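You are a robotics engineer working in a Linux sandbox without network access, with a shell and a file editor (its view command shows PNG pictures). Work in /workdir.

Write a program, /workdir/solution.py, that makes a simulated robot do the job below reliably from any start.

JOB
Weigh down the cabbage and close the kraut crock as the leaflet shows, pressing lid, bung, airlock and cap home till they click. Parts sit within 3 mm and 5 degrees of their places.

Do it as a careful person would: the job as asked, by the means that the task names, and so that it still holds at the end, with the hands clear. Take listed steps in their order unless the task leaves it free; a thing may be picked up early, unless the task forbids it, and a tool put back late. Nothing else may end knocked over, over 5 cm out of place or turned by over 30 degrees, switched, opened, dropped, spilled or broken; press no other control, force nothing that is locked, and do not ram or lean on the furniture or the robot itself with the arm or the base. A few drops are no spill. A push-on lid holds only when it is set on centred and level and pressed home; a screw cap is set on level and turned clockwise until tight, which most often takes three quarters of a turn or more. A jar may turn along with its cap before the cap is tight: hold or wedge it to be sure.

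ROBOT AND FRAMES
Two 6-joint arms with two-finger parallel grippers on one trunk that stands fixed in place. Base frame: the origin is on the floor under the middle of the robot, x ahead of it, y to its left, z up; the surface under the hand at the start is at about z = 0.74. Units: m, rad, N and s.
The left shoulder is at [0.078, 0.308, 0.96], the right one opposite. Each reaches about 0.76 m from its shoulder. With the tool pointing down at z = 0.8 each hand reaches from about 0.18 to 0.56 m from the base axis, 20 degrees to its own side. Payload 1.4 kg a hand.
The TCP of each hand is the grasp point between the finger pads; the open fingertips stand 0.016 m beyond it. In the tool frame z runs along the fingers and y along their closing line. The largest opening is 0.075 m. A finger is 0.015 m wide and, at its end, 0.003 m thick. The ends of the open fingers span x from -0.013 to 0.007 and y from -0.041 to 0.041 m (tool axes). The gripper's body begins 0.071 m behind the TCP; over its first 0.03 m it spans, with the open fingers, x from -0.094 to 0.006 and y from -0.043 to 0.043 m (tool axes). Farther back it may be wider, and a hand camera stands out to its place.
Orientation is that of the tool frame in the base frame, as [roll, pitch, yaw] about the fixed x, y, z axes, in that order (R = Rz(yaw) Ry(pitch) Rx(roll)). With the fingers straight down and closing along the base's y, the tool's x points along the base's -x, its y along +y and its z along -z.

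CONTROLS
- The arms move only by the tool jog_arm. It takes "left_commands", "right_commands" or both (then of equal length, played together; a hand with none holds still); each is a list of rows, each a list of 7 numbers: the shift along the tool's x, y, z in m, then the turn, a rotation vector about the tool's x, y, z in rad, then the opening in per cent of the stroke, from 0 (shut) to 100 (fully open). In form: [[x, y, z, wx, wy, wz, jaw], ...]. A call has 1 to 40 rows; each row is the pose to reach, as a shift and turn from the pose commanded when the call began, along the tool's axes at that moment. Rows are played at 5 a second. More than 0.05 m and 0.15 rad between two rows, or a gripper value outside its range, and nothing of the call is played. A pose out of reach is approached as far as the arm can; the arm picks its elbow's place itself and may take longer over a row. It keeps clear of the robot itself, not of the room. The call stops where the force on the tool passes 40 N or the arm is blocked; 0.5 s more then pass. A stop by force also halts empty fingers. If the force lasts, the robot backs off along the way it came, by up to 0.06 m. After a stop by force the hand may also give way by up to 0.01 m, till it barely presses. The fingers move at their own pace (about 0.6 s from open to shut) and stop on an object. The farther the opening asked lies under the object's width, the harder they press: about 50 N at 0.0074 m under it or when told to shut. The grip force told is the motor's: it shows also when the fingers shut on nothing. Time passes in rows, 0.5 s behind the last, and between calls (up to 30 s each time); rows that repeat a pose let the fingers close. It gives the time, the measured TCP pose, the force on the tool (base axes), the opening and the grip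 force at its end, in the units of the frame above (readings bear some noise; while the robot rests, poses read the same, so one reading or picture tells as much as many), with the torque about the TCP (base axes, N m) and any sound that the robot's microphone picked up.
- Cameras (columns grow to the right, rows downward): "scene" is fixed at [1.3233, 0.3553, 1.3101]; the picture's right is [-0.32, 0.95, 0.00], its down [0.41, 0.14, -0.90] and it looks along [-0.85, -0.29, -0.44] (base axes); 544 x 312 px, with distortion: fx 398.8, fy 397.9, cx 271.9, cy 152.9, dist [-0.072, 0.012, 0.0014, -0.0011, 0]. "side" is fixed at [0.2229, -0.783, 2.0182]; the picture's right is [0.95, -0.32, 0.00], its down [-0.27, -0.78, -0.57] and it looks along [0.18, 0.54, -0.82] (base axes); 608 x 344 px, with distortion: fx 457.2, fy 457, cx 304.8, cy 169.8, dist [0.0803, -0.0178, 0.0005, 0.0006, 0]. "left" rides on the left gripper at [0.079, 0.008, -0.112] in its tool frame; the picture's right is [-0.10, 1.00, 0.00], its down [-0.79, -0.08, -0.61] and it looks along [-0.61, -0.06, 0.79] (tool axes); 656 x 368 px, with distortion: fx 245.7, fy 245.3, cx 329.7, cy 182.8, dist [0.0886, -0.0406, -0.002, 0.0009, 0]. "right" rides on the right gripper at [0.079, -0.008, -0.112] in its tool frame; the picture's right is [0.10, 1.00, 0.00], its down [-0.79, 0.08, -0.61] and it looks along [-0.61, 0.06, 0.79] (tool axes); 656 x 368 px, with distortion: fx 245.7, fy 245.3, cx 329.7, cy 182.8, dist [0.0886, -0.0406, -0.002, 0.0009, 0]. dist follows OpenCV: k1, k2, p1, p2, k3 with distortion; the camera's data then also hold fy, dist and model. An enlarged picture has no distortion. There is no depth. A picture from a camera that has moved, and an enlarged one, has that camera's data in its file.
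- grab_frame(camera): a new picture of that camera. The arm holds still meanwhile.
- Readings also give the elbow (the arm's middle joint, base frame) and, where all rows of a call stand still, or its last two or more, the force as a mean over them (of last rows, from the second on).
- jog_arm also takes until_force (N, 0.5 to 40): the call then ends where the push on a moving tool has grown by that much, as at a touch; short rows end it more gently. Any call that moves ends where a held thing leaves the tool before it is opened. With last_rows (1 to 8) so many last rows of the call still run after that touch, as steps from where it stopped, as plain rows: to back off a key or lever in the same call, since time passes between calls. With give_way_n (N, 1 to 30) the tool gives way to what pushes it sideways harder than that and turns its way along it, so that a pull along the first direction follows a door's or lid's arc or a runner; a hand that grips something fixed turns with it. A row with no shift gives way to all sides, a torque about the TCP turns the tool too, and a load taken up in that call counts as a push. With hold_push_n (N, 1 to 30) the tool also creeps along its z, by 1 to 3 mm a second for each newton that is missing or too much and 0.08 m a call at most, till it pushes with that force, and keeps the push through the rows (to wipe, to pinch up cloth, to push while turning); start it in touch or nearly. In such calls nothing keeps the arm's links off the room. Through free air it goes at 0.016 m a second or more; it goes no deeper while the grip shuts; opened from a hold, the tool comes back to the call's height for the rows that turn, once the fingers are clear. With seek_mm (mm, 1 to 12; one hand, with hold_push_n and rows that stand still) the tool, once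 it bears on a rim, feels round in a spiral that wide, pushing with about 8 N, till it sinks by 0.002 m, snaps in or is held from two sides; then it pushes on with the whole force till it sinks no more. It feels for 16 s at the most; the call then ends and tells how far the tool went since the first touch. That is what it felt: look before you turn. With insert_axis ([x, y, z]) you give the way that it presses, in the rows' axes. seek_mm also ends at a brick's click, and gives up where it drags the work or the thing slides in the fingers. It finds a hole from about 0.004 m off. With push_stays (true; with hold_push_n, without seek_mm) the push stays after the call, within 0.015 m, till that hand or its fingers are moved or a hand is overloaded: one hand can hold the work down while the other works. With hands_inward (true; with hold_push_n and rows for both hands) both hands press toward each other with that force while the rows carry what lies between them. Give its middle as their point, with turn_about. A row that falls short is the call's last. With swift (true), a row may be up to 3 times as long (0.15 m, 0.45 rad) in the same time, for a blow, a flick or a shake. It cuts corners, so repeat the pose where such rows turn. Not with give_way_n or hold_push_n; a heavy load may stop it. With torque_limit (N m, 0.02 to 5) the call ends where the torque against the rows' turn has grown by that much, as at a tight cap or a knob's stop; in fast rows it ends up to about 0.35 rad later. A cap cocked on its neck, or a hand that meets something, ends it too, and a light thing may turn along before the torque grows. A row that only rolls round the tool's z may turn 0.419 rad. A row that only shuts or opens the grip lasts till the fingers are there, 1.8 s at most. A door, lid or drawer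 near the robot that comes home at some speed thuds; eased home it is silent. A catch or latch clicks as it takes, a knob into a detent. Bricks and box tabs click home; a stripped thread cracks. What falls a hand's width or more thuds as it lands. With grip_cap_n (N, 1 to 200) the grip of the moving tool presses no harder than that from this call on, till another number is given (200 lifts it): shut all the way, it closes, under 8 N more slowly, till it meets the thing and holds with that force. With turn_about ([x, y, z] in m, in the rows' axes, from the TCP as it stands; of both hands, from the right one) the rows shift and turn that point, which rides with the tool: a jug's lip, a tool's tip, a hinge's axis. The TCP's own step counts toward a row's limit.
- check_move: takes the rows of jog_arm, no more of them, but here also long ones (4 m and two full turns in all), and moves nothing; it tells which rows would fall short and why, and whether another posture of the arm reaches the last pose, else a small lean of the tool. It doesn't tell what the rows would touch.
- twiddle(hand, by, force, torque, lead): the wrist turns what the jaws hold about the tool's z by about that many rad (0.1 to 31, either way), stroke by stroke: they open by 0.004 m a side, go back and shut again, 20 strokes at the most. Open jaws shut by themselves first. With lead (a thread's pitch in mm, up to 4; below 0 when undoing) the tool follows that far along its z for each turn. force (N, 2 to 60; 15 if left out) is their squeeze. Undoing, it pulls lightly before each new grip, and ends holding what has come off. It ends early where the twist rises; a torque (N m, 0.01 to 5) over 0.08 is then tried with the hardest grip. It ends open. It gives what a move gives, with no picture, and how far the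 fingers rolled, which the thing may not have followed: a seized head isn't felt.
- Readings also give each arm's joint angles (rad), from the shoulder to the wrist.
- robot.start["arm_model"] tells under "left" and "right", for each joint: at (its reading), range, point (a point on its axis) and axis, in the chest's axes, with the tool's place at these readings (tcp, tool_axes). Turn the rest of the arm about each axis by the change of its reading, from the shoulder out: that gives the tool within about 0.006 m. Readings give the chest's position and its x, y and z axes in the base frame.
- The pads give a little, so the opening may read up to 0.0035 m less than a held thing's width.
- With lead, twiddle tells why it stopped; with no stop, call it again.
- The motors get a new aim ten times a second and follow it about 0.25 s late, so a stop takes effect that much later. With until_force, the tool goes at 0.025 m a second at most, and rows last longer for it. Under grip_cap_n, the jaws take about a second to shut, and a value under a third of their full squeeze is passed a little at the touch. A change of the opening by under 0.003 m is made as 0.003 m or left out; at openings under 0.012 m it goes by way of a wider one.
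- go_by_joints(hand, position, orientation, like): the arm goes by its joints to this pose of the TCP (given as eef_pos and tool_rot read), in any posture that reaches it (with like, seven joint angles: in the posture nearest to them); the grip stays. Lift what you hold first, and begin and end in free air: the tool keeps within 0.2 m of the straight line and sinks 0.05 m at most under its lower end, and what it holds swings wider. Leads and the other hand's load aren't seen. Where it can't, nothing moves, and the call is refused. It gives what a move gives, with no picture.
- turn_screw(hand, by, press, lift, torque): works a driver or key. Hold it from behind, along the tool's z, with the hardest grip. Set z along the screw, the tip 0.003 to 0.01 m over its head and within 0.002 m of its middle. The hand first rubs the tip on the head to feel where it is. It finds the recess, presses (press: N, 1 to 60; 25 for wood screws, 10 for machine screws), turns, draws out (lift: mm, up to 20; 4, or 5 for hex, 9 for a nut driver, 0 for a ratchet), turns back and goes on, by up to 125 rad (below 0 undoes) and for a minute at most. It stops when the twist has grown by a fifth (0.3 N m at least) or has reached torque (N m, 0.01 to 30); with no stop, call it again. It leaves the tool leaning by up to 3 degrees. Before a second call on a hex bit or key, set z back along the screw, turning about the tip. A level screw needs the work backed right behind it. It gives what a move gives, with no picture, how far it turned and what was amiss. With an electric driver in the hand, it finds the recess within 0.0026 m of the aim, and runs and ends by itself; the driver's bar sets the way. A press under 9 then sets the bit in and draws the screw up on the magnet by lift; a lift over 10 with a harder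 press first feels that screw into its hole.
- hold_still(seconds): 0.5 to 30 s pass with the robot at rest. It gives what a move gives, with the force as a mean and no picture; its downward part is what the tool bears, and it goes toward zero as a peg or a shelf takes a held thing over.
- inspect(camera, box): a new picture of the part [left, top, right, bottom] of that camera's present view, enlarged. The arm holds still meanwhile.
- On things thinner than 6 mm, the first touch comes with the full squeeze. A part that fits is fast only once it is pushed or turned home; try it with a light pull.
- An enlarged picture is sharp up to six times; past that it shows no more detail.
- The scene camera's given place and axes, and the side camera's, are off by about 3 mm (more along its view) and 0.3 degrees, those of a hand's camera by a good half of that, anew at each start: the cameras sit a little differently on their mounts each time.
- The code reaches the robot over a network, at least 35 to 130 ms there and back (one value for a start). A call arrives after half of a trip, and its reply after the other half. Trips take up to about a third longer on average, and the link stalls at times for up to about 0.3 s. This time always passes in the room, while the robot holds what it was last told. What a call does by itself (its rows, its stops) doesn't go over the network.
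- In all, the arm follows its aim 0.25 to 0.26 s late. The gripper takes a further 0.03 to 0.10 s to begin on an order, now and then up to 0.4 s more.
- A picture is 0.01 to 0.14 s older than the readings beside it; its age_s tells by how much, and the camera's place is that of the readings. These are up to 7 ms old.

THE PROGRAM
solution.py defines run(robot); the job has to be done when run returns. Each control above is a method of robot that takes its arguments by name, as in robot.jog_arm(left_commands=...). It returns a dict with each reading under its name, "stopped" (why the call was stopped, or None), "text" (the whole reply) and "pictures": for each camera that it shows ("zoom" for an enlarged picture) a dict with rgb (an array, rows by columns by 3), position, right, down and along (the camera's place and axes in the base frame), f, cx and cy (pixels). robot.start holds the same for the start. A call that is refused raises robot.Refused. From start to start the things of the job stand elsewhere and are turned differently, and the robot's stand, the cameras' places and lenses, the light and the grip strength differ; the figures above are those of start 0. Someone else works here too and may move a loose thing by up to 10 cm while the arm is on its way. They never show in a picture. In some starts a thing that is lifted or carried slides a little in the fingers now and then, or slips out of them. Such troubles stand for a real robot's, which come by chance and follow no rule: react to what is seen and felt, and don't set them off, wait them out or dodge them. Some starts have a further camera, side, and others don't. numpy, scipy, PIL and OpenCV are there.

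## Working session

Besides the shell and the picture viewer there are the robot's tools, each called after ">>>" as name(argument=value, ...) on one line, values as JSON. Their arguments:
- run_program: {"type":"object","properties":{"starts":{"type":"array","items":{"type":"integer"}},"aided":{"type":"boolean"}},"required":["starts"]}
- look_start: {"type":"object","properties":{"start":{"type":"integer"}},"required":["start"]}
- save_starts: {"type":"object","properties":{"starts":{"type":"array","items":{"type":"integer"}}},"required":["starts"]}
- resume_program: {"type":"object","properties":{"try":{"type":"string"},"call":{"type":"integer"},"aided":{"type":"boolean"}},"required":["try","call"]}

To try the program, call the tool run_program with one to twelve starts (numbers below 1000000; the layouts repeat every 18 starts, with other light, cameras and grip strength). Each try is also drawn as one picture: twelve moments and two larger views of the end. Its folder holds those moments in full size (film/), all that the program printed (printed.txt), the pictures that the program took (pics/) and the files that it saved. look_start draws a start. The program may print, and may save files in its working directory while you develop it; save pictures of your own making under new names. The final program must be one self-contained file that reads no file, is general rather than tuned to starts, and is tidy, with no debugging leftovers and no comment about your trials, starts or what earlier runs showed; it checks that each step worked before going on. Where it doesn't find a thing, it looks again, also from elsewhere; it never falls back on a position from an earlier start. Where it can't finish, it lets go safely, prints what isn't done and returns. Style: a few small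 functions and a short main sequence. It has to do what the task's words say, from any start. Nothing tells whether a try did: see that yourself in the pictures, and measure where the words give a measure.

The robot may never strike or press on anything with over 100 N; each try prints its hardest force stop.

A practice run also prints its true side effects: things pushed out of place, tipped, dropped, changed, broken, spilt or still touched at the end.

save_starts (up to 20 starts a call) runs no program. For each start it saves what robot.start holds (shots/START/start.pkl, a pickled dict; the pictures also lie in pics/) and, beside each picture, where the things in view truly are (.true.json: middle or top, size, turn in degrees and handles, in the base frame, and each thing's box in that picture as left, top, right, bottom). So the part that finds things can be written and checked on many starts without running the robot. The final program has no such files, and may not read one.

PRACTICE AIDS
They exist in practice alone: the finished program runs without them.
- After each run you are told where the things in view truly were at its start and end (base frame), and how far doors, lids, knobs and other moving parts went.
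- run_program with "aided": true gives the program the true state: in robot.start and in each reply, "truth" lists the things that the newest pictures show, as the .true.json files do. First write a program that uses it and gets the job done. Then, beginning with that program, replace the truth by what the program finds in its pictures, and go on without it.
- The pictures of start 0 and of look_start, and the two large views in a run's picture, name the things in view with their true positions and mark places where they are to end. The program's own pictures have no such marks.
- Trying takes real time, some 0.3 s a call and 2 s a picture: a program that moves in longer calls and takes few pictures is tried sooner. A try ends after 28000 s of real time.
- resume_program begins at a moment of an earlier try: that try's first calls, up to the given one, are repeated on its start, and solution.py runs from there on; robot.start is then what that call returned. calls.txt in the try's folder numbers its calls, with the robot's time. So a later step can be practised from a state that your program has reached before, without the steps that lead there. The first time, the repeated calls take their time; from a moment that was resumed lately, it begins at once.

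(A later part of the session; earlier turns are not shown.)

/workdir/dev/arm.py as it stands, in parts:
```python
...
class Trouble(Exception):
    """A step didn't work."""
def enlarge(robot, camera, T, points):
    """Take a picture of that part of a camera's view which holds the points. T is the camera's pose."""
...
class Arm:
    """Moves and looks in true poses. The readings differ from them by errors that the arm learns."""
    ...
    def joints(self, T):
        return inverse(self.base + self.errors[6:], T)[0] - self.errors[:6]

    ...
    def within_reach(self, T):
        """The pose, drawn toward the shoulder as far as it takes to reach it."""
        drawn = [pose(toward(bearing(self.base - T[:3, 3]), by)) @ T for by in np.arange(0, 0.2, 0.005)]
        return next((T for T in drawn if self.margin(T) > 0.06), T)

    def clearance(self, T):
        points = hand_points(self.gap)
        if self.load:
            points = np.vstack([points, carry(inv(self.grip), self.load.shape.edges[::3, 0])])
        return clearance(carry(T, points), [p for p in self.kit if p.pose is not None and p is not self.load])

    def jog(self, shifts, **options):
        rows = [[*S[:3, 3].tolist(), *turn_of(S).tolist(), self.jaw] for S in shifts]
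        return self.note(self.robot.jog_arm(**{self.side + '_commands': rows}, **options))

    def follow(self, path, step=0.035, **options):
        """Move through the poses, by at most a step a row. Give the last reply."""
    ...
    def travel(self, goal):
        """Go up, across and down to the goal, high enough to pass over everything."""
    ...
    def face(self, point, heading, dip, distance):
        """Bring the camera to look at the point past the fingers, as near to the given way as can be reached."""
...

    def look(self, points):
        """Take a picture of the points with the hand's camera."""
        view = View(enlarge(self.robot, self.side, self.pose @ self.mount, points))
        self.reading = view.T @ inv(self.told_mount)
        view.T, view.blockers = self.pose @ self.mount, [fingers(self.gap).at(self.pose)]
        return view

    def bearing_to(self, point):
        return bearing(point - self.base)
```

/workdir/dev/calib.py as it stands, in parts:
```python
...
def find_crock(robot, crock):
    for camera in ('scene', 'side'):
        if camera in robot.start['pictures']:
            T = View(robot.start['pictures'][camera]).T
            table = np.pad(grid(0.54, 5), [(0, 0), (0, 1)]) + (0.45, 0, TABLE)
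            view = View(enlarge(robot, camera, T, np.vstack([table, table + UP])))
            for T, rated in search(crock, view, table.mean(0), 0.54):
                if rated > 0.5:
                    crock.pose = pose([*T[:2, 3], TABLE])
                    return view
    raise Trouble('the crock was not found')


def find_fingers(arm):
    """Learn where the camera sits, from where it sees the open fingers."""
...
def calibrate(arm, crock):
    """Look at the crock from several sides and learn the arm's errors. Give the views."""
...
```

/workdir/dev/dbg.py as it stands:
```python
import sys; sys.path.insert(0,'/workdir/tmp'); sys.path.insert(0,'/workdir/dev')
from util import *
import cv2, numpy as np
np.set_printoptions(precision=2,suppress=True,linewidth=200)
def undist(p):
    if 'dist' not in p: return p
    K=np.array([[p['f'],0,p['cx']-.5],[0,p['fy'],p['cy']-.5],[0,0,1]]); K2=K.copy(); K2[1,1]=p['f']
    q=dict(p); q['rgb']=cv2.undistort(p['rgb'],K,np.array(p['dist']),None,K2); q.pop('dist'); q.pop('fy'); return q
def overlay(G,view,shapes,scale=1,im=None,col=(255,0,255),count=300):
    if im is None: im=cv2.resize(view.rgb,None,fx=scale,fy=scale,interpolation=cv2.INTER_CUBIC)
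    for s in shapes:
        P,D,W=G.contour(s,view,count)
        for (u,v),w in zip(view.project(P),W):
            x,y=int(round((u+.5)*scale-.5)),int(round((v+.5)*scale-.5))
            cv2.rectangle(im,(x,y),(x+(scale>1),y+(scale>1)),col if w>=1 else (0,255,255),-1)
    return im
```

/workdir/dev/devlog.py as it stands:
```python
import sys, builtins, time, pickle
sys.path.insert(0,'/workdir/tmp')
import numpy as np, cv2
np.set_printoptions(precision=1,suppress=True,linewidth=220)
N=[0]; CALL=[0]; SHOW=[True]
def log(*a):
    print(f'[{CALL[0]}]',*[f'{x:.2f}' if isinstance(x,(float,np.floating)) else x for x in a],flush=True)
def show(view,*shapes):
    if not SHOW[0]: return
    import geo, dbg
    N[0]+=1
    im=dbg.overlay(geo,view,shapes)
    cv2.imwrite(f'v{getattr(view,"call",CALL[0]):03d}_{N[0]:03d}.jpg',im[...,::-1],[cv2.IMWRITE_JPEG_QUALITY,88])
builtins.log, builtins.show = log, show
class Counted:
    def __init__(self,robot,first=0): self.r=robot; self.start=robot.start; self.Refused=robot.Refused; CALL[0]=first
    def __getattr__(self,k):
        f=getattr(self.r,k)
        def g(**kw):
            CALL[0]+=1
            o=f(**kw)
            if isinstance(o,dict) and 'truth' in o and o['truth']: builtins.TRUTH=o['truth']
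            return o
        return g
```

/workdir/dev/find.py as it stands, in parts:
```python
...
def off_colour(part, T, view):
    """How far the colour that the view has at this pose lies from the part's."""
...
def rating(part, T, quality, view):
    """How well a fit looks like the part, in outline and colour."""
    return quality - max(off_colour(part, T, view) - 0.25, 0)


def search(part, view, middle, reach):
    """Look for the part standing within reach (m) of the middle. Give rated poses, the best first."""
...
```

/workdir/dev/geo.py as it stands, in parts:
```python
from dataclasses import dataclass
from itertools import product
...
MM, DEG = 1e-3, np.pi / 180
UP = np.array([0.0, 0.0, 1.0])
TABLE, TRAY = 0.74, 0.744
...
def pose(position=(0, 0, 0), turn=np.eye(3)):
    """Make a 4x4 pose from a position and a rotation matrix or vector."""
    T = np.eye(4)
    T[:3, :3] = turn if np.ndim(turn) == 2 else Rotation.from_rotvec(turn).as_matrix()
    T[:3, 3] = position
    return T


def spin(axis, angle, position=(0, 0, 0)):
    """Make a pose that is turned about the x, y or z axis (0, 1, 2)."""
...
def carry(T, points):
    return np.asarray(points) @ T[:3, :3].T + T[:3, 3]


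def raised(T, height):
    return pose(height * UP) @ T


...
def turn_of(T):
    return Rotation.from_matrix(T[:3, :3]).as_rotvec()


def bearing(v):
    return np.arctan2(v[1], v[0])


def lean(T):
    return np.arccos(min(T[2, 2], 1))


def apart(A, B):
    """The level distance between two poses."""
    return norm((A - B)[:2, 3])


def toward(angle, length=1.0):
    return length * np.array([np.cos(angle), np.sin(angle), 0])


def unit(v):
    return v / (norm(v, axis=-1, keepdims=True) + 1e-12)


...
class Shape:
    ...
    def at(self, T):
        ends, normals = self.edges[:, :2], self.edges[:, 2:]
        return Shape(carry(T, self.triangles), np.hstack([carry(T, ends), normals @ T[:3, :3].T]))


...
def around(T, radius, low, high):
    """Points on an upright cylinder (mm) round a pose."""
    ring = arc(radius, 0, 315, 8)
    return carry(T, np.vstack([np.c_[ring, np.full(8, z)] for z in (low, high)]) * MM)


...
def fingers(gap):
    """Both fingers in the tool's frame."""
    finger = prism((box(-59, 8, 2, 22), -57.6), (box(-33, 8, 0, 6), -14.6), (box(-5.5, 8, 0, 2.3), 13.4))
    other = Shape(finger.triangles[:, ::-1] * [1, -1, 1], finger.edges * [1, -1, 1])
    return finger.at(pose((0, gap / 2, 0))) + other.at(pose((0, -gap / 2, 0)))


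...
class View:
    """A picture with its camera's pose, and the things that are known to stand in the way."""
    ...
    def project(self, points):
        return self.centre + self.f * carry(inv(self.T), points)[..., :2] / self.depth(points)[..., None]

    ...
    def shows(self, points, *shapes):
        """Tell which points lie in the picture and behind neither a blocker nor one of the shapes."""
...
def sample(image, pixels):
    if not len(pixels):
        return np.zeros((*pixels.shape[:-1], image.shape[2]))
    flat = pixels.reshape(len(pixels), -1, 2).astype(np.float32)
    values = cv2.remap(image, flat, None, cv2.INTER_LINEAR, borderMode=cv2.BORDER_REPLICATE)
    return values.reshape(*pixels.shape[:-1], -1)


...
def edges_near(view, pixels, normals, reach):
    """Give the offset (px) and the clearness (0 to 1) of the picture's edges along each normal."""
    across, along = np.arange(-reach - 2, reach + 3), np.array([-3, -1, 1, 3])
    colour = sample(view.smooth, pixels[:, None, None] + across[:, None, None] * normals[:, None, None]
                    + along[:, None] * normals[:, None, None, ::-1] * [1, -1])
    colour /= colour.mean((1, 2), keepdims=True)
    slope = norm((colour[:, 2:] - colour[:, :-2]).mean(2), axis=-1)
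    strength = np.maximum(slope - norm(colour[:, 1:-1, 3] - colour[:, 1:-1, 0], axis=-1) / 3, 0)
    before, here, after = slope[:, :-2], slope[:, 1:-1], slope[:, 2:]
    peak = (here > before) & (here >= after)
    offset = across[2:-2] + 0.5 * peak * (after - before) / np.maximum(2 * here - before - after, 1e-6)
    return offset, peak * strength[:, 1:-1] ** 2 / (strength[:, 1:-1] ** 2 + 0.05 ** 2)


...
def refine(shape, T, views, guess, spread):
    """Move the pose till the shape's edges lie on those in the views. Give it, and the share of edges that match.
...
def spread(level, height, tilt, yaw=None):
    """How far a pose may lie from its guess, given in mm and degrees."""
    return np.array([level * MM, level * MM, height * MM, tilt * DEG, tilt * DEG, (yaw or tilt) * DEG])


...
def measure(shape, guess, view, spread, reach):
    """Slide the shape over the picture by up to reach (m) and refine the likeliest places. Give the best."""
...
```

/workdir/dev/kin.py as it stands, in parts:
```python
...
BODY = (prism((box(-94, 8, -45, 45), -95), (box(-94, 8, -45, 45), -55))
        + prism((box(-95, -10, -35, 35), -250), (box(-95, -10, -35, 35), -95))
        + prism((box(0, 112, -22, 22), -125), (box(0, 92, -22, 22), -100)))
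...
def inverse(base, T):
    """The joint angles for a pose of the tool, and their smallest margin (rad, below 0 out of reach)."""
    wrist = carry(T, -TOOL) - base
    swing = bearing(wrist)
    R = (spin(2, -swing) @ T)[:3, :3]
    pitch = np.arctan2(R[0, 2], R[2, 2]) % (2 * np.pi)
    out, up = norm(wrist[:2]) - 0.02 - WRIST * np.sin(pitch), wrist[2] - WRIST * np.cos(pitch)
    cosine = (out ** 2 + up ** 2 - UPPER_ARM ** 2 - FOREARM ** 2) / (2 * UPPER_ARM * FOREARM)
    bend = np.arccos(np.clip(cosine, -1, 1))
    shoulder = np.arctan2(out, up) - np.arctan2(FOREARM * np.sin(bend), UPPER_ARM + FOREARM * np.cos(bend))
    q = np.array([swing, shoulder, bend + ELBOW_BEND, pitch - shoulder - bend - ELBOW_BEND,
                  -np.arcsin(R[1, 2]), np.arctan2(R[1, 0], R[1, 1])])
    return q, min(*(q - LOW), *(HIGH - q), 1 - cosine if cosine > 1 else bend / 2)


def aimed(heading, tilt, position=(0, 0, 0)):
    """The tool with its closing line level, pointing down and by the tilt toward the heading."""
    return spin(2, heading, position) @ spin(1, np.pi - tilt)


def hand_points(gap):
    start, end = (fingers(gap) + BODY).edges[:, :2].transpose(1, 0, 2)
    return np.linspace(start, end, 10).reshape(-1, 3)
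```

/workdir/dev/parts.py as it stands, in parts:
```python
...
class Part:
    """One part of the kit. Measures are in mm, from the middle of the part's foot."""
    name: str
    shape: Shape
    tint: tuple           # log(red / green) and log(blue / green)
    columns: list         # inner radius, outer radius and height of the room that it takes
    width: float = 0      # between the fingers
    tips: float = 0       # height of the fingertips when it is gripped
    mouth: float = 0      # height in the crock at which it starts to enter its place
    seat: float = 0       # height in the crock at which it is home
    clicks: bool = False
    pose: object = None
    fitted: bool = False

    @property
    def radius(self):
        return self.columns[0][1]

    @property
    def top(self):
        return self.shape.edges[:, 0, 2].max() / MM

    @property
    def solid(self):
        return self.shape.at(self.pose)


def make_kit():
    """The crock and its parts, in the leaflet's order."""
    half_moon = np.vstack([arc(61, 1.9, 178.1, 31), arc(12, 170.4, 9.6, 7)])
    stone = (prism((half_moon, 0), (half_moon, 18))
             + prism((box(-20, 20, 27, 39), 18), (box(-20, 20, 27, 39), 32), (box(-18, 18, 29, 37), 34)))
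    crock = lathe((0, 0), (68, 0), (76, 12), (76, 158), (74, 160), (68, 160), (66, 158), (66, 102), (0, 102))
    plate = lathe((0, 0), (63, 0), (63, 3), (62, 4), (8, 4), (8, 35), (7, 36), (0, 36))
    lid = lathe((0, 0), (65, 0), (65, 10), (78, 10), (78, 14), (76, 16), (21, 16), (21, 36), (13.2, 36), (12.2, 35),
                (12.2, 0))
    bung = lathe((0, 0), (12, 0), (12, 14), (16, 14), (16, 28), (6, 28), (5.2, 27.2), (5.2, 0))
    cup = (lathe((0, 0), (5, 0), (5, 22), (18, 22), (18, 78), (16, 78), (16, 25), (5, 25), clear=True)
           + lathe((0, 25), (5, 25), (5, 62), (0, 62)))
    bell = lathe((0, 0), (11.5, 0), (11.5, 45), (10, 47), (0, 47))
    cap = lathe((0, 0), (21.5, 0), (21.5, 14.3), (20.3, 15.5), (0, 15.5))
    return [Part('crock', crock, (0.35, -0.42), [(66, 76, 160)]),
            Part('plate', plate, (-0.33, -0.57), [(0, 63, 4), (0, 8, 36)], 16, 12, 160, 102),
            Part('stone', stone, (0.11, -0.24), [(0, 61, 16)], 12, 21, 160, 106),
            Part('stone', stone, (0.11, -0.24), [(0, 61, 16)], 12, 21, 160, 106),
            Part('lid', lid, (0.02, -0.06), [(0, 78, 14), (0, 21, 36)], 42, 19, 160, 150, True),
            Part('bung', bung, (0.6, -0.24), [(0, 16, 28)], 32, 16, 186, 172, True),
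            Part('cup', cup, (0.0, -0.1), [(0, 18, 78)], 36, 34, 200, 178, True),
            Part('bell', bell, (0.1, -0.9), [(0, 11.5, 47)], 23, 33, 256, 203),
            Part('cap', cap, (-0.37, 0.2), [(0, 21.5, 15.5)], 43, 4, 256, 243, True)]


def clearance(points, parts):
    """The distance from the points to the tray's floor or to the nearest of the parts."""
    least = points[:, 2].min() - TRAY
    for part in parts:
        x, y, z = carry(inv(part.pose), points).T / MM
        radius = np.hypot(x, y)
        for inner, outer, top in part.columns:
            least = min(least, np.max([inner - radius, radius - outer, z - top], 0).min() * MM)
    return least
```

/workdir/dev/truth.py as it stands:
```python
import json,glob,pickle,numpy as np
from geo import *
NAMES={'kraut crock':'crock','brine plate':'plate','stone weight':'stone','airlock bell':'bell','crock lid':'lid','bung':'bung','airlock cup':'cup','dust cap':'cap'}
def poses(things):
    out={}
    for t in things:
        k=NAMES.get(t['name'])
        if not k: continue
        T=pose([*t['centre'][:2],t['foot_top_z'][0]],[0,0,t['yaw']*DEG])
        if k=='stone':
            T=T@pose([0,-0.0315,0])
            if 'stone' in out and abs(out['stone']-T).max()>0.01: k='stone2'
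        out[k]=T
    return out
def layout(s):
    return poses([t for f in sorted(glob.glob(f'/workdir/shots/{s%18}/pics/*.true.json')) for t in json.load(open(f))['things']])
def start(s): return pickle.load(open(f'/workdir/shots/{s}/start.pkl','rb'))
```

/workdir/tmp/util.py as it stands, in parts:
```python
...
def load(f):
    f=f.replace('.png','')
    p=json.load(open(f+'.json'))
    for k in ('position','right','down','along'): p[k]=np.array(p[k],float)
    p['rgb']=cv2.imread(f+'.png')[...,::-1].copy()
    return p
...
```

```bash
cd /workdir; sed -i 's|else bend / 2)|else bend / 3)|' dev/kin.py
cat > dev/plan.py <<'E'
from arm import *


# ---------------------------------------------------------------- planning

@dataclass
class Hold:
    """A way for an arm to hold a part that stands at a place."""
    arm: Arm
    place: np.ndarray
    grip: np.ndarray      # the tool's pose in the part's frame
    width: float
    cost: float


def grip_on(part, tilt, turn):
    """The tool's pose in the part's frame, with the part's handle between the pads."""
    height = part.tips * MM + 0.016 * np.cos(tilt) + 0.007 * np.sin(tilt)
    return aimed(turn, tilt, (0, part.handle * MM, height) - toward(turn, 0.002 + 0.004 * np.sin(tilt)))


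def holds(arm, part, places, rise):
    """The best hold at one of the places for each kind of grip. The hand has to be able to rise from it."""
    best = {}
    for place, tilt, turn in product(places, range(0, 71, 5), range(0, 360, 90) if part.handle else range(-90, 91, 10)):
        if not part.handle:
            place = spin(2, arm.bearing_to(place[:3, 3]) + turn * DEG, place[:3, 3])
        kind = tilt, turn if part.handle else 0
        grip, width = grip_on(part, *np.multiply(kind, DEG)), 0.04 if kind[1] % 180 else part.width * MM
        tool = place @ grip
        margin = min(arm.margin(tool), arm.margin(raised(tool, rise)))
        if margin > 0.08:
            others = [p for p in arm.kit if p.pose is not None and p is not part] + [replace(part, pose=place)]
            room = clearance(carry(tool, hand_points(width + 0.01)), others)
            cost = tilt / 60 + abs(arm.joints(tool)[4]) + 0.2 / (margin - 0.05) + 0.004 / max(room, MM) + (width > part.width * MM)
            if room > 0.003 and cost < getattr(best.get(kind), 'cost', np.inf):
                best[kind] = Hold(arm, place, grip, width, cost)
    return best


def cheapest(takes, puts):
    """The best pair of holds with the same grip, and its cost."""
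    return min(((takes[k].cost + puts[k].cost, takes[k], puts[k]) for k in takes if k in puts),
               key=lambda move: move[0], default=(np.inf, None, None))


def plan(arms, part, goals):
    """Give the holds for taking the part and for putting it at a goal, or else on the table for a new grip."""
    takes = [holds(arm, part, [part.pose], 0.05) for arm in arms]
    puts = [holds(arm, part, goals, (part.mouth - part.seat + 10) * MM) for arm in arms]
    moves = list(map(cheapest, takes, puts))
    if min(move[0] for move in moves) > 8 and part.name != 'cup':
        crock = arms[0].kit[0].pose[:3, 3]
        for yaw in np.arange(0, 360, 20 if part.handle else 360) * DEG:
            spot = spin(2, yaw, crock - toward(bearing(crock), 0.2)) @ pose((0, -part.handle * MM, 0))
            rests = [holds(arm, part, [spot], 0.05) for arm in arms]
            onward = min(move[0] for move in map(cheapest, rests, puts))
            moves += [(cost + onward, take, put) for cost, take, put in map(cheapest, takes, rests)]
    cost, take, put = min(moves, key=lambda move: move[0])
    if cost == np.inf:
        raise Trouble(f'no arm can bring the {part.name} to its place')
    return cost, take, put
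E
python3 - <<'E'
s=open('/workdir/dev/parts.py').read()
s=s.replace("    clicks: bool = False\n","    clicks: bool = False\n    handle: float = 0     # how far to the side of its middle it is gripped\n").replace("12, 21, 160, 106),","12, 21, 160, 106, handle=33),")
open('/workdir/dev/parts.py','w').write(s)
s=open('/workdir/dev/geo.py').read()
s=s.replace("import dataclass","import dataclass, replace\nfrom functools import lru_cache")
open('/workdir/dev/geo.py','w').write(s)
s=open('/workdir/dev/kin.py').read()
s=s.replace("def hand_points","@lru_cache(maxsize=8)\ndef hand_points")
open('/workdir/dev/kin.py','w').write(s)
E
cat > tmp/u4.py <<'E'
import sys; sys.path.insert(0,'/workdir/dev')
from dbg import *
from plan import *
from truth import *
import time
class R: pass
def desc(h): 
    T=h.place@h.grip; return f"{np.degrees(bearing(T[:3,2]-T[:3,0])-h.arm.bearing_to(T[:3,3])+np.pi)%360-180:.0f}"
for s in (map(int,sys.argv[1:]) if sys.argv[1:] else range(18)):
    r=R(); r.start=start(s); P=layout(s); kit=make_kit(); arms=[Arm(r,h,kit) for h in('left','right')]
    for p,k in zip(kit,'crock plate stone stone2 lid bung cup bell cap'.split()): p.pose=P[k]
    line=f'{s:2d}'; t=time.time()
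    for i,p in enumerate(kit[1:],1):
        g=raised(kit[0].pose,p.seat*MM); goals=[g,g@spin(2,np.pi)] if i==2 else [kit[2].pose@spin(2,np.pi)] if i==3 else [g]
        line+=f'|{p.name[:2]} '
        for _ in range(3):
            try: c,a,b=plan(arms,p,goals)
            except Trouble: line+='NONE'; p.pose=g; break
            line+=f"{a.arm.side[0].upper()}{np.degrees(np.arccos(-a.grip[2,2])):.0f}{'w' if a.width>p.width*MM else ''}({desc(a)},{desc(b)}){c:.0f} "
            p.pose=b.place
            if p.pose[2,3]>0.8: break
    print(line,f'{time.time()-t:.0f}s')
E
python3 tmp/u4.py
```

```text
 0|pl L40(0,0)4 |st L45w(83,-14)8 |st L0(8,85)7 R40(-6,10)5 |li R45(-20,0)5 |bu R45(0,0)5 |cu R50(0,0)4 |be NONE|ca R50(0,0)5  5s
 1|pl L40(0,0)4 |st L35(4,32)5 |st L0(18,-90)6 R30(-7,-28)4 |li R45(-20,0)5 |bu R35(0,0)4 |cu R45(0,0)4 |be NONE|ca R45(0,0)4  5s
 2|pl L40(0,0)5 |st L45w(78,25)8 |st NONE|li R45(-30,0)5 |bu R45(-10,0)5 |cu R55(0,0)4 |be NONE|ca R50(0,0)5  4s
 3|pl L40(0,0)5 |st L40(-7,66)7 |st L5(7,-95)7 R40(-8,6)5 |li R45(-20,0)5 |bu R45(0,0)5 |cu R50(0,0)4 |be NONE|ca R50(0,0)5  4s
 4|pl L40(0,0)5 |st L50w(84,-7)8 |st L0(8,86)7 R35(-4,18)5 |li R45(-20,0)5 |bu R45(0,0)5 |cu R50(0,0)4 |be NONE|ca R50(0,0)5  5s
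 5|pl L40(0,0)4 |st L35(-8,30)5 |st L0(9,-93)7 R35(-6,-28)4 |li R45(-20,0)5 |bu R40(0,0)5 |cu R45(0,0)4 |be NONE|ca R50(0,0)4  5s
 6|pl L40(0,0)4 |st L45w(83,20)8 |st L0(8,85)8 R40(-6,47)6 |li R45(-20,0)5 |bu R45(0,0)5 |cu R50(0,0)4 |be NONE|ca R50(0,0)5  5s
 7|pl L0(-90,90)3 |st L5(-48,-33)2 |st L0w(-120,68)7 |li L30(0,0)4 |bu L10(20,0)3 |cu L20(0,0)3 |be NONE|ca L40(0,0)4  3s
 8|pl L40(0,0)5 |st L5(-0,90)7 R30(-6,40)4 |st L10(13,-91)9 R40(-6,45)6 |li R45(-20,-0)5 |bu R40(0,0)4 |cu R45(0,-0)4 |be NONE|ca R50(0,0)4  5s
 9|pl L40(0,0)4 |st L40(-13,69)6 |st L5(1,-77)8 R40(10,10)5 |li R45(-30,0)5 |bu R45(-10,0)5 |cu R55(0,0)4 |be NONE|ca R50(0,0)5  4s
10|pl L40(0,0)4 |st L35w(78,-6)7 |st L20w(-90,-7)6 |li R45(-30,0)5 |bu R45(0,0)5 |cu R55(0,0)4 |be NONE|ca R50(0,0)5  3s
11|pl L40(0,0)5 |st L40(-13,-18)5 |st L5(1,97)8 L35(-84,-12)5 |li R50(40,0)6 |bu L45(0,0)7 |cu R60(0,0)5 |be NONE|ca NONE 5s
12|pl L40(0,0)5 |st L45w(84,13)8 |st L5(7,91)7 R30(-7,35)4 |li R45(-20,0)5 |bu R35(0,0)4 |cu R45(0,0)4 |be NONE|ca R45(0,0)4  5s
13|pl L40(0,0)5 |st L35(-7,42)5 |st L5(7,-97)8 R40(-8,-15)5 |li R45(-20,0)5 |bu R45(0,0)5 |cu R55(0,0)4 |be NONE|ca R50(0,0)5  4s
14|pl L45(0,0)5 |st L50w(78,-21)8 |st NONE|li R55(-50,0)7 |bu L45(0,0)7 |cu R60(0,0)5 |be NONE|ca NONE 7s
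15|pl L40(0,0)5 |st L40w(78,-9)7 |st L20w(-89,-10)7 |li R45(-30,0)6 |bu L45(0,0)7 |cu R60(0,0)5 |be NONE|ca NONE 4s
16|pl L40(0,0)5 |st L45w(84,13)7 |st NONE|li R45(-20,0)5 |bu R45(0,0)5 |cu R55(0,0)5 |be NONE|ca R50(0,0)5  4s
17|pl L45(0,0)5 |st L5(7,9)9 R40w(8,-13)6 |st L0(21,-92)12 R20w(89,-14)9 |li R45(-20,0)5 |bu R40(0,0)4 |cu R45(0,0)4 |be NONE|ca R50(0,0)4  7s
```

```bash
cd /workdir; cat > tmp/u5.py <<'E'
import sys; sys.path.insert(0,'/workdir/dev')
from dbg import *
from plan import *
from truth import *
class R: pass
for s in (14,2,17):
    r=R(); r.start=start(s); P=layout(s); kit=make_kit(); arms=[Arm(r,h,kit) for h in('left','right')]
    kit[0].pose=P['crock']; st=kit[2]
    print(s)
    for yaw in range(0,360,15):
        g=spin(2,yaw*DEG,P['crock'][:3,3]+0.106*UP); line=f'{yaw:3d}'
        for arm in arms:
            for turn in range(0,360,90):
                best=None
                for tilt in range(0,66,3):
                    T=g@grip_on(st,tilt*DEG,turn*DEG)
                    m=min(arm.margin(T),arm.margin(raised(T,0.062)))
                    if m>0.08:
                        c=clearance(carry(T,hand_points(0.048 if turn%180 else 0.02)),kit[:1]); best=(tilt,m,c); break
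                if best: line+=f' {arm.side[0]}{turn}: t{best[0]} m{best[1]:.2f} c{best[2]*1e3:.0f} |'
        print(line)
E
python3 tmp/u5.py | head -52
```

```text
14
  0 l0: t36 m0.12 c5 | r0: t63 m0.10 c-4 |
 15 l0: t39 m0.14 c4 | l270: t48 m0.10 c-4 | r0: t54 m0.09 c-2 |
 30 l0: t45 m0.12 c1 | l270: t36 m0.08 c-1 | r0: t51 m0.14 c-1 |
 45 l270: t33 m0.14 c0 | r0: t48 m0.11 c-0 |
 60 l270: t30 m0.12 c1 | r0: t51 m0.16 c-1 |
 75 l270: t30 m0.11 c1 | r0: t54 m0.10 c-2 | r270: t63 m0.10 c-4 |
 90 l180: t60 m0.09 c-4 | l270: t33 m0.13 c0 | r270: t51 m0.13 c-4 |
105 l180: t42 m0.09 c3 | l270: t39 m0.13 c-2 | r270: t45 m0.14 c-3 |
120 l180: t39 m0.15 c4 | l270: t51 m0.10 c-4 | r270: t42 m0.12 c-3 |
135 l180: t36 m0.13 c5 | r270: t42 m0.09 c-3 |
150 l180: t36 m0.11 c5 | r270: t48 m0.14 c-4 |
165 l180: t39 m0.13 c4 | r180: t60 m0.14 c-4 | r270: t57 m0.13 c-5 |
180 l180: t45 m0.16 c1 | r180: t51 m0.12 c-1 |
195 l90: t57 m0.11 c3 | l180: t51 m0.11 c-1 | r180: t48 m0.10 c-0 |
210 l90: t51 m0.15 c6 | r180: t48 m0.08 c-0 |
225 l90: t45 m0.10 c11 | r180: t54 m0.16 c-2 |
240 l90: t45 m0.15 c11 | r180: t60 m0.14 c-4 |
255 l90: t45 m0.14 c11 |
270 l90: t45 m0.09 c11 | r90: t63 m0.10 c-0 |
285 l0: t63 m0.10 c-4 | l90: t51 m0.14 c6 | r90: t60 m0.14 c1 |
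300 l0: t51 m0.15 c-1 | l90: t60 m0.13 c1 | r90: t57 m0.11 c3 |
315 l0: t42 m0.11 c3 | r90: t57 m0.09 c3 |
330 l0: t39 m0.14 c4 | r90: t60 m0.08 c1 |
345 l0: t36 m0.12 c5 |
2
  0 l0: t30 m0.14 c6 | l270: t51 m0.11 c-4 | r0: t48 m0.15 c-0 | r90: t60 m0.10 c1 |
 15 l0: t30 m0.09 c6 | l270: t33 m0.10 c0 | r0: t39 m0.08 c4 |
 30 l0: t36 m0.09 c5 | l270: t27 m0.11 c2 | r0: t36 m0.10 c5 |
 45 l270: t24 m0.11 c3 | r0: t36 m0.15 c5 |
 60 l270: t24 m0.14 c3 | r0: t36 m0.15 c5 |
 75 l270: t24 m0.12 c3 | r0: t39 m0.15 c4 | r270: t45 m0.14 c-3 |
 90 l180: t39 m0.12 c4 | l270: t27 m0.13 c2 | r0: t45 m0.11 c1 | r270: t36 m0.15 c-1 |
105 l180: t33 m0.15 c5 | l270: t33 m0.13 c0 | r270: t30 m0.11 c1 |
120 l180: t30 m0.14 c6 | l270: t48 m0.12 c-4 | r270: t30 m0.15 c1 |
135 l180: t30 m0.15 c6 | r270: t30 m0.14 c1 |
150 l180: t30 m0.11 c6 | r180: t54 m0.13 c-2 | r270: t33 m0.14 c0 |
165 l180: t33 m0.11 c5 | r180: t39 m0.09 c4 | r270: t39 m0.12 c-2 |
180 l90: t57 m0.13 c3 | l180: t39 m0.14 c4 | r180: t36 m0.13 c5 | r270: t54 m0.10 c-5 |
195 l90: t45 m0.12 c11 | l180: t48 m0.15 c-0 | r180: t36 m0.16 c5 |
210 l90: t39 m0.08 c13 | l180: t63 m0.09 c-4 | r180: t36 m0.13 c5 |
225 l90: t39 m0.15 c13 | r180: t39 m0.14 c4 |
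240 l90: t39 m0.17 c13 | r180: t45 m0.16 c1 |
255 l90: t39 m0.15 c13 | r90: t54 m0.12 c4 | r180: t51 m0.08 c-1 |
270 l90: t39 m0.10 c13 | r90: t48 m0.14 c8 |
285 l0: t48 m0.11 c-0 | l90: t45 m0.14 c11 | r90: t45 m0.15 c11 |
300 l0: t39 m0.12 c4 | l90: t54 m0.12 c4 | r90: t42 m0.09 c13 |
315 l0: t33 m0.10 c5 | r90: t45 m0.16 c11 |
330 l0: t30 m0.10 c6 | r90: t45 m0.11 c11 |
345 l0: t30 m0.14 c6 | r0: t57 m0.08 c-4 | r90: t51 m0.14 c6 |
17
  0 l0: t39 m0.08 c4 | l270: t57 m0.12 c-5 | r0: t33 m0.12 c5 | r90: t51 m0.08 c6 |
```

```bash
cd /workdir; tail -3 runs/010_start20/calls.txt; python3 - <<'E'
s=open('/workdir/dev/parts.py').read()
s=s.replace("12, 21, 160, 106, handle","12, 22, 160, 106, handle").replace("23, 33, 256, 203),","23, 35, 256, 203),")
s=s.replace('''def clearance(points, parts):
    """The distance from the points to the tray's floor or to the nearest of the parts."""
    least = points[:, 2].min() - TRAY''','''def clearance(points, parts, floor=TRAY):
    """The distance from the points to the floor or to the nearest of the parts."""
    least = points[:, 2].min() - floor''')
s=s.replace('''    @property
    def solid''','''    @property
    def fall(self):
        """How far above its seat the fingers have to let go, if its place is too narrow for them."""
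        return max(self.mouth + 3 - self.tips - self.seat, 0) if self.name == 'bell' else 0

    @property
    def solid''')
open('/workdir/dev/parts.py','w').write(s)
s=open('/workdir/dev/plan.py').read()
s=s.replace("hand_points(width + 0.01)), others)","hand_points(width + 0.006)), others, min(place[2, 3], TRAY))").replace("room > 0.003","room > 0.002").replace("(part.mouth - part.seat + 10)","(part.mouth - part.seat - part.fall + 6)")
open('/workdir/dev/plan.py','w').write(s)
s=open('/workdir/tmp/u4.py').read()
s=s.replace("p.seat*MM","(p.seat+p.fall)*MM").replace("if p.pose[2,3]>0.8: break","if p.pose[2,3]>0.8: p.pose=raised(p.pose,-p.fall*MM); break")
open('/workdir/tmp/u4.py','w').write(s)
E
python3 tmp/u4.py
```

```text
39 61.4 s jog_arm
40 61.4 s inspect
41 65.2 s jog_arm
 0|pl L45(0,0)5 |st L45w(83,-14)7 |st L30w(-83,-16)8 |li R45(-20,0)6 |bu R45(0,0)5 |cu R50(0,0)6 |be R55(0,0)6 |ca R50(0,0)6  3s
 1|pl L45(0,0)5 |st L35(4,32)4 |st L0(18,-90)6 R30(-7,-28)4 |li R45(-20,0)6 |bu R40(0,0)5 |cu R40(0,0)5 |be R50(0,0)5 |ca R45(0,0)5  6s
 2|pl L45(0,0)6 |st L45w(78,25)8 |st L30w(-90,28)8 |li R45(-30,0)6 |bu R50(0,0)5 |cu R55(0,0)5 |be R60(0,0)6 |ca R50(0,0)6  5s
 3|pl L45(0,0)5 |st L40(-7,66)6 |st L5(7,-95)7 R40(-8,6)4 |li R45(-20,0)6 |bu R45(0,0)5 |cu R50(0,0)5 |be R55(0,0)6 |ca R50(0,0)6  5s
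 4|pl L45(0,0)6 |st L50w(84,-7)8 |st L0(8,86)7 R40(-4,18)4 |li R45(-20,0)6 |bu R45(0,0)5 |cu R50(0,0)5 |be R55(0,0)6 |ca R50(0,0)6  4s
 5|pl L45(0,0)5 |st L40(-8,30)4 |st L0(9,-93)6 R35(-6,-28)4 |li R40(-20,0)6 |bu R45(0,0)5 |cu R45(0,0)5 |be R55(0,0)6 |ca R50(0,0)5  4s
 6|pl L45(0,0)5 |st L45w(83,20)8 |st L30w(-83,23)8 |li R45(-20,0)6 |bu R45(0,0)5 |cu R50(0,0)5 |be R55(0,0)6 |ca R50(0,0)6  3s
 7|pl L0(-90,90)4 |st L5(-48,-33)2 |st L0w(-120,68)6 |li L30(0,0)5 |bu L15(0,0)4 |cu L20(0,0)4 |be L30(0,0)5 |ca L40(0,0)5  3s
 8|pl L45(0,0)6 |st L45w(90,16)8 |st L30w(-77,18)8 |li R45(-20,-0)6 |bu R40(0,0)5 |cu R45(0,-0)5 |be R55(0,0)5 |ca R50(0,0)5  3s
 9|pl L45(0,0)5 |st L40(-13,69)5 |st L5(1,-77)7 R40(10,10)5 |li R45(-30,0)6 |bu R50(0,0)5 |cu R55(0,0)5 |be R60(0,0)6 |ca R50(0,0)6  4s
10|pl L45(0,0)5 |st L35w(78,-6)7 |st L20w(-90,-7)6 |li R45(-20,0)6 |bu R50(0,0)5 |cu R55(0,0)5 |be R60(0,0)6 |ca R50(0,0)6  3s
11|pl L45(0,0)6 |st L40(-13,-18)5 |st L5(1,97)7 L35(-84,-12)5 |li R55(-50,0)7 |bu L55(0,0)6 |cu R60(0,0)6 |be R60(0,0)7 |ca R25(0,0)10 L50(0,0)5  5s
12|pl L45(0,0)6 |st L45w(84,13)7 |st L30w(-83,15)8 |li R45(-20,0)6 |bu R40(0,0)5 |cu R40(0,0)5 |be R50(0,0)5 |ca R45(0,0)5  3s
13|pl L45(0,0)6 |st L35(-7,42)4 |st L5(7,-97)7 R40(-8,-15)4 |li R45(-10,0)6 |bu R50(0,0)5 |cu R55(0,0)6 |be R60(0,0)6 |ca R50(0,0)6  4s
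14|pl L45(0,0)6 |st L50w(78,-21)8 |st NONE|li R55(-50,0)7 |bu L55(0,0)6 |cu R60(0,0)6 |be R60(0,0)8 |ca R25(0,0)10 L50(0,0)6  5s
15|pl L45(0,0)5 |st L40w(78,-9)7 |st L25w(-90,-10)7 |li R55(-50,0)7 |bu R55(0,0)6 |cu R60(0,0)6 |be R60(0,0)6 |ca R25(0,0)10 L45(0,0)5  4s
16|pl L45(0,0)6 |st L45w(84,13)7 |st L25w(-83,15)7 |li R45(-20,0)6 |bu R50(0,0)6 |cu R55(0,0)6 |be R60(0,0)6 |ca R50(0,0)6  3s
17|pl L45(0,0)6 |st L10(7,9)9 R40w(8,-13)6 |st L0(21,-92)9 R25w(89,-14)7 |li R40(-20,0)6 |bu R40(0,0)5 |cu R45(0,0)5 |be R55(0,0)5 |ca R50(0,0)5  5s
```

```bash
cd /workdir; python3 - <<'E'
s=open('/workdir/dev/arm.py').read()
s=s.replace('''    def look(self, points):
        """Take a picture of the points with the hand's camera."""
        view = View(enlarge(self.robot, self.side, self.pose @ self.mount, points))
        self.reading = view.T @ inv(self.told_mount)
        view.T, view.blockers = self.pose @ self.mount, [fingers(self.gap).at(self.pose)]
        return view
''','''    def look(self, points):
        """Take a picture of the points with the hand's camera."""
        view = View(enlarge(self.robot, self.side, self.pose @ self.mount, points))
        self.reading = view.T @ inv(self.told_mount)
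        view.T, view.blockers = self.pose @ self.mount, [fingers(self.gap).at(self.pose)]
        return view

    def park(self):
        """Draw the hand back to its own side."""
        outward = self.bearing_to(self.kit[0].pose[:3, 3]) + np.sign(self.base[1]) * 70 * DEG
        rest = aimed(outward, 10 * DEG, self.base + toward(outward, 0.28) + 0.07 * UP)
        if apart(self.pose, rest) > 0.02:
            self.travel(rest)

    def set_jaw(self, gap, **options):
        """Open or shut the fingers to a gap (m). Give the reply."""
        self.jaw = float(np.clip(gap / 0.075 * 100, 0, 100))
        return self.jog([pose()] * 2, **options)
''')
s=s.replace('''        return clearance(carry(T, points), [p for p in self.kit if p.pose is not None and p is not self.load])
''','''        return clearance(carry(T, points), self.others(self.load))

    def others(self, part):
        return [other for other in self.kit if other.pose is not None and other is not part]
''')
open('/workdir/dev/arm.py','w').write(s)
s=open('/workdir/dev/plan.py').read()
s=s.replace("others = [p for p in arm.kit if p.pose is not None and p is not part] + [replace","others = arm.others(part) + [replace")
s=s.replace("    return cost, take, put","    log('plan', part.name, take.arm.side, lean(take.grip @ spin(0, np.pi)) / DEG, take.width, cost, put.place[:3, 3] / MM)\n    return take, put")
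open('/workdir/dev/plan.py','w').write(s)
s=open('/workdir/dev/geo.py').read()
s=s.replace('''def apart(A, B):''','''def upright(T):
    return spin(2, bearing(T[:3, 0]), T[:3, 3])


def apart(A, B):''')
open('/workdir/dev/geo.py','w').write(s)
s=open('/workdir/dev/calib.py').read()
s=s.replace('''                    crock.pose = pose([*T[:2, 3], TABLE])
                    return view
''','''                    view = View(enlarge(robot, camera, view.T, around(T, 110, -20, 180)))
                    T, _ = measure(crock.shape, upright(T), view, spread(30, 8, 0.5), 0.02)
                    crock.pose = pose([*T[:2, 3], TABLE])
                    view.T = pose((crock.pose - T)[:3, 3]) @ view.T
                    return view
''')
s+='''

def label_yaw(crock, views):
    """Find the pale label on the crock's wall. Give the yaw of a line that runs along it."""
    angles = np.arange(360) * DEG
    outward = np.array([toward(angle) for angle in angles])
    wall = crock.pose[:3, 3] + 0.076 * outward
    paleness, weight = np.zeros(360), np.full(360, 1e-6)
    for view in views:
        rows = wall + np.array([56, 58, 77, 79, 40, 45, 90, 95])[:, None, None] * MM * UP
        green = np.log(sample(view.smooth, view.project(rows))[..., 1])
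        facing = np.sum(outward * unit(view.T[:3, 3] - rows[2]), 1)
        seen = view.shows(rows[[0, -1]]).all(0) * np.clip(facing - 0.2, 0, 1) ** 2
        paleness += seen * np.clip((green[:4].mean(0) - green[4:].mean(0)) / 0.4, 0, 1)
        weight += seen
    evidence = (paleness - 0.5 * weight) / (weight + 0.02)
    score = sum(np.roll(evidence, shift) for shift in range(-35, 36))
    builtins.LABEL = evidence
    log('label', np.argmax(score) + 90, score.max())
    return angles[np.argmax(score)] + np.pi / 2


def handle_of(part, T):
    return pose(carry(T, (0, part.handle * MM, 0)))


def assign(sightings):
    """Give each part its best sighting that doesn't stand where another part does."""
    placed = []
    for _, T, part in sorted(sightings, key=lambda sighting: -sighting[0]):
        if part not in placed and all(
                min(apart(T, other.pose), apart(handle_of(part, T), handle_of(other, other.pose)))
                > 0.8 * max(part.radius, other.radius) * MM for other in placed):
            part.pose = upright(T)
            placed.append(part)


def survey(arms, missing):
    """Look over the table on both sides of the crock, and again from elsewhere, till the parts are found."""
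    kit, crock = arms[0].kit, arms[0].kit[0].pose[:3, 3]
    sightings = [(1, part.pose, part) for part in kit if part.pose is not None and part not in missing and not part.fitted]
    for part in missing:
        part.pose = None
    for turn, dip, ahead in ((0, 50, -0.03), (30, 40, 0), (-25, 55, -0.1), (0, 45, 0.08)):
        for side in (1, -1):
            point = crock + carry(spin(2, bearing(crock)), (ahead, side * 0.28, TRAY - TABLE))
            arm = min(arms, key=lambda arm: norm(arm.base - point))
            arm.face(point, arm.bearing_to(point) + side * turn * DEG, dip * DEG, 0.35)
            view = arm.look(around(pose(point), 230, 0, 80))
            fits = {part.name: part for part in missing}
            fits = {name: search(part, view, point, 0.24) for name, part in fits.items()}
            sightings += [(rated, T, part) for part in missing for T, rated in fits[part.name] if rated > 0.45]
        assign(sightings)
        show(view, *[part.solid for part in kit if part.pose is not None])
        if all(part.pose is not None for part in missing):
            return log('survey', *[part.pose[:3, 3] / MM for part in missing])
    raise Trouble('not found: ' + ', '.join(part.name for part in missing if part.pose is None))
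'''
s=s.replace("from arm import *","from arm import *\nimport builtins")
open('/workdir/dev/calib.py','w').write(s)
s=open('/workdir/dev/devlog.py').read()
s=s.replace("""    print(f'[{CALL[0]}]',*[f'{x:.2f}' if isinstance(x,(float,np.floating)) else x for x in a],flush=True)""","""    with open('log.txt','a') as f: print(f'[{CALL[0]}]',*[f'{x:.3f}' if isinstance(x,(float,np.floating)) and abs(x)<1 else f'{x:.1f}' if isinstance(x,(float,np.floating)) else x for x in a],file=f)""")
s=s.replace("""            return o
""","""            if k not in('inspect','grab_frame','check_move'):
                with open('replies.txt','a') as fh: print(f'[{CALL[0]}]',k,{a:(b if 'commands' not in a else len(b)) for a,b in kw.items()},'\\n',o['text'],file=fh)
            return o
""")
s+='''
def checkpoint(arms,name):
    state=dict(call=CALL[0],kit=[(p.pose,p.fitted) for p in arms[0].kit],arms=[{k:(v if k!='load' else (arms[0].kit.index(v) if v else None)) for k,v in a.__dict__.items() if k not in('robot','kit')} for a in arms])
    pickle.dump(state,open(f'cp_{CALL[0]}.pkl','wb')); log('checkpoint',name)
def restore(robot,kit,Arm,path,first):
    state=pickle.load(open(path,'rb')); CALL[0]=state['call']; arms=[]
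    for p,(T,f) in zip(kit,state['kit']): p.pose,p.fitted=T,f
    for d in state['arms']:
        a=Arm.__new__(Arm); a.__dict__.update(d); a.robot,a.kit=robot,kit; a.load=None if d['load'] is None else kit[d['load']]; arms.append(a)
    robot.start=first
    return arms
builtins.checkpoint=checkpoint
'''
open('/workdir/dev/devlog.py','w').write(s)
E
cat > dev/job.py <<'E'
from calib import *
from plan import *


# ---------------------------------------------------------------- taking and fitting

def sight(arm, part, guess, doubt, reach):
    """Measure a part's pose with the hand's camera. Give the pose, its rating and the view."""
    view = arm.look(around(guess, part.radius + reach / MM, -reach / MM, part.top + reach / MM))
    view.blockers += [other.solid for other in arm.others(part)]
    T, quality = measure(part.shape, guess, view, doubt, reach)
    show(view, part.shape.at(T))
    log('sight', part.name, (T - guess)[:3, 3] / MM, turn_of(T @ inv(guess)) / DEG, quality, off_colour(part, T, view))
    return T, rating(part, T, quality, view), view


def settle(arm, goal):
    """Go to a pose, and once more if the soft joints left the tool short of it."""
    arm.follow([goal], step=0.015)
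    if norm((arm.pose - goal)[:3, 3]) > MM:
        arm.follow([goal])


def take(part, hold):
    """Look at the part closely, grip it and lift it."""
    arm, grip = hold.arm, inv(part.pose) @ hold.place @ hold.grip
    rise = (part.top - part.tips + 12) * MM
    arm.jaw = min(100, (hold.width + 0.024) / 0.075 * 100)
    views = []
    for back in (0.07, 0):
        above = raised(part.pose @ grip, rise) @ pose((0, 0, -back))
        arm.travel(above) if back else arm.follow([above])
        T, rated, view = sight(arm, part, part.pose, spread(8, 2, 0.5, 5), 0.012)
        if rated < 0.4:
            raise Trouble(f'the {part.name} is not where it was')
        views.append(view)
        T, _ = refine(part.shape, T, views, part.pose, spread(8, 2, 0.5, 5))
        part.pose = upright(T) if part.handle else pose(T[:3, 3], part.pose[:3, :3])
    arm.follow([raised(part.pose @ grip, rise)])
    settle(arm, part.pose @ grip)
    reply = arm.set_jaw(0, grip_cap_n=45 if part.radius > 30 else 25)
    log('grip', part.name, arm.gap / MM, reply[arm.side + '_finger_force'], (arm.pose - part.pose @ grip)[:3, 3] / MM)
    if abs(arm.gap - hold.width + 0.002) > 0.005:
        raise Trouble(f'the {part.name} was not gripped')
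    arm.load, arm.grip = part, inv(part.pose) @ arm.pose
    arm.follow([raised(arm.pose, 0.05)], step=0.015)
    T, rated, _ = sight(arm, part, arm.pose @ inv(arm.grip), spread(2, 2, 3), 0.006)
    arm.grip = inv(T) @ arm.pose


def stack(kit):
    """The crock with all that is fitted, in the crock's frame."""
    shape = kit[0].shape
    for part in kit[1:]:
        if part.fitted:
            shape += part.shape.at(inv(kit[0].pose) @ part.pose)
    return shape


def move_stack(kit, T):
    shift = T @ inv(kit[0].pose)
    for part in kit:
        if part.fitted or part is kit[0]:
            part.pose = shift @ part.pose


def align(arm, eye, part, goal):
    """Bring the held part to the goal, which is given in the crock's frame, by what the cameras see of both."""
    kit, crock = arm.kit, arm.kit[0]
    for _ in range(6):
        views, T = [], arm.pose @ inv(arm.grip)
        for camera in (arm, eye) if eye else (arm,):
            view = camera.look(around(T, max(part.radius + 10, 40), -45, part.top + 8))
            view.blockers = [fingers(arm.gap).at(arm.pose), BODY.at(arm.pose)] * (camera is eye) + view.blockers
            seen = copy(view)
            seen.blockers = view.blockers + [part.shape.at(T)]
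            top = raised(crock.pose, part.mouth * MM)
            S, quality = measure(stack(kit).at(pose(-part.mouth * MM * UP)), top, seen, spread(5, 3, 0.4), 0.008)
            show(view, stack(kit).at(S @ pose(-part.mouth * MM * UP)))
            log(' stack', camera.side, (S - top)[:3, 3] / MM, turn_of(S @ inv(top)) / DEG, quality)
            if camera is arm:
                move_stack(kit, pose((S - top)[:3, 3]) @ crock.pose)
                top = raised(crock.pose, part.mouth * MM)
            view.T = top @ inv(S) @ view.T
            view.blockers = view.blockers + [stack(kit).at(crock.pose)]
            views.append(view)
        guess = T
        T, quality = measure(part.shape, guess, views[0], spread(3, 3, 3), 0.005)
        T, quality = refine(part.shape, T, views, guess, spread(3, 3, 3))
        for view in views:
            show(view, part.shape.at(T))
        arm.grip = inv(T) @ arm.pose
        miss = inv(crock.pose @ goal) @ T
        log(' held', (T - guess)[:3, 3] / MM, turn_of(T @ inv(guess)) / DEG, quality, 'miss', (T - crock.pose @ goal)[:3, 3] / MM, turn_of(T @ inv(crock.pose @ goal)) / DEG)
        if norm(miss[:2, 3]) < 0.7 * MM and norm(turn_of(miss)) < 1 * DEG:
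            return
        arm.follow([crock.pose @ goal @ arm.grip])


def lower(arm, depth):
    start = arm.pose
    reply = arm.follow([raised(start, -depth)], step=0.005, until_force=6)
    log('lower', reply['stopped'], (arm.pose - start)[:3, 3] / MM, depth / MM, reply[arm.side + '_contact_force'])


def let_go(arm, part, width):
    part.pose = upright(arm.pose @ inv(arm.grip))
    arm.set_jaw(width + 0.007)
    arm.load = None
    arm.follow([arm.within_reach(raised(arm.pose, 0.05))], step=0.015)


def fit(arms, part, goals):
    while not part.fitted:
        hold, put = plan(arms, part, goals)
        arm, crock = hold.arm, hold.arm.kit[0]
        other = arms[1 - arms.index(arm)]
        other.park()
        take(part, hold)
        checkpoint(arms, 'holding ' + part.name)
        if put.place[2, 3] < TRAY:
            arm.travel(raised(put.place, 0.015) @ arm.grip)
            lower(arm, 0.02)
            let_go(arm, part, hold.width)
            continue
        hover = inv(crock.pose) @ raised(put.place, (part.mouth - part.seat - part.fall + 6) * MM)
        arm.travel(crock.pose @ hover @ arm.grip)
        eye = other if part.radius < 30 else None
        if eye:
            point = carry(crock.pose, part.mouth * MM * UP)
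            eye.face(point, arm.bearing_to(point) - np.sign(eye.base[1]) * 85 * DEG, 25 * DEG, 0.28)
        align(arm, eye, part, hover)
        checkpoint(arms, 'aligned ' + part.name)
        if part.clicks:
            raise Trouble('stop')
        lower(arm, (part.mouth - part.seat - part.fall + 6 + 8) * MM)
        log('seat', (inv(crock.pose) @ arm.pose @ inv(arm.grip))[:3, 3] / MM)
        let_go(arm, part, hold.width)
        part.fitted = True
        point = carry(crock.pose, 0.14 * UP)
        arm.face(point, arm.bearing_to(point), 65 * DEG, 0.22)
        view = arm.look(around(crock.pose, 85, 100, 170))
        S, _ = measure(crock.shape, crock.pose, view, spread(3, 3, 0.5), 0.006)
        view.T = crock.pose @ inv(S) @ view.T
        view.blockers += [p.solid for p in arm.others(part)]
        T, quality = measure(part.shape, part.pose, view, spread(3, 3, 2), 0.005)
        show(view, part.shape.at(T))
        log('placed', (inv(crock.pose) @ T)[:3, 3] / MM, turn_of(inv(crock.pose) @ T) / DEG, quality)
        checkpoint(arms, 'fitted ' + part.name)


def run(robot):
    kit = make_kit()
    crock = kit[0]
    arms = [Arm(robot, side, kit) for side in ('left', 'right')]
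    views = [find_crock(robot, crock)]
    for arm in arms:
        find_fingers(arm)
    for arm, other in (arms, arms[::-1]):
        other.park()
        views += calibrate(arm, crock)
    arms[1].park()
    crock.pose = crock.pose @ spin(2, label_yaw(crock, views))
    survey(arms, kit[1:])
    checkpoint(arms, 'surveyed')
    build(arms)


def build(arms):
    kit = arms[0].kit
    crock = kit[0]
    for part in kit[1:]:
        goal = raised(crock.pose, (part.seat + part.fall) * MM)
        goals = [goal]
        if part is kit[2]:
            goals.append(goal @ spin(2, np.pi))
        if part is kit[3] and (inv(crock.pose) @ kit[2].pose)[0, 0] > 0:
            goals = [goal @ spin(2, np.pi)]
        fit(arms, part, goals)
E
sed -i 's/^from dataclasses/from copy import copy\nfrom dataclasses/' dev/geo.py
cat > solution.py <<'E'
import sys; sys.path.insert(0,'/workdir/dev')
from devlog import *
import job
def run(robot):
    try: job.run(Counted(robot))
    except job.Trouble as e: print(e)
E
```

```text
(no output)
```

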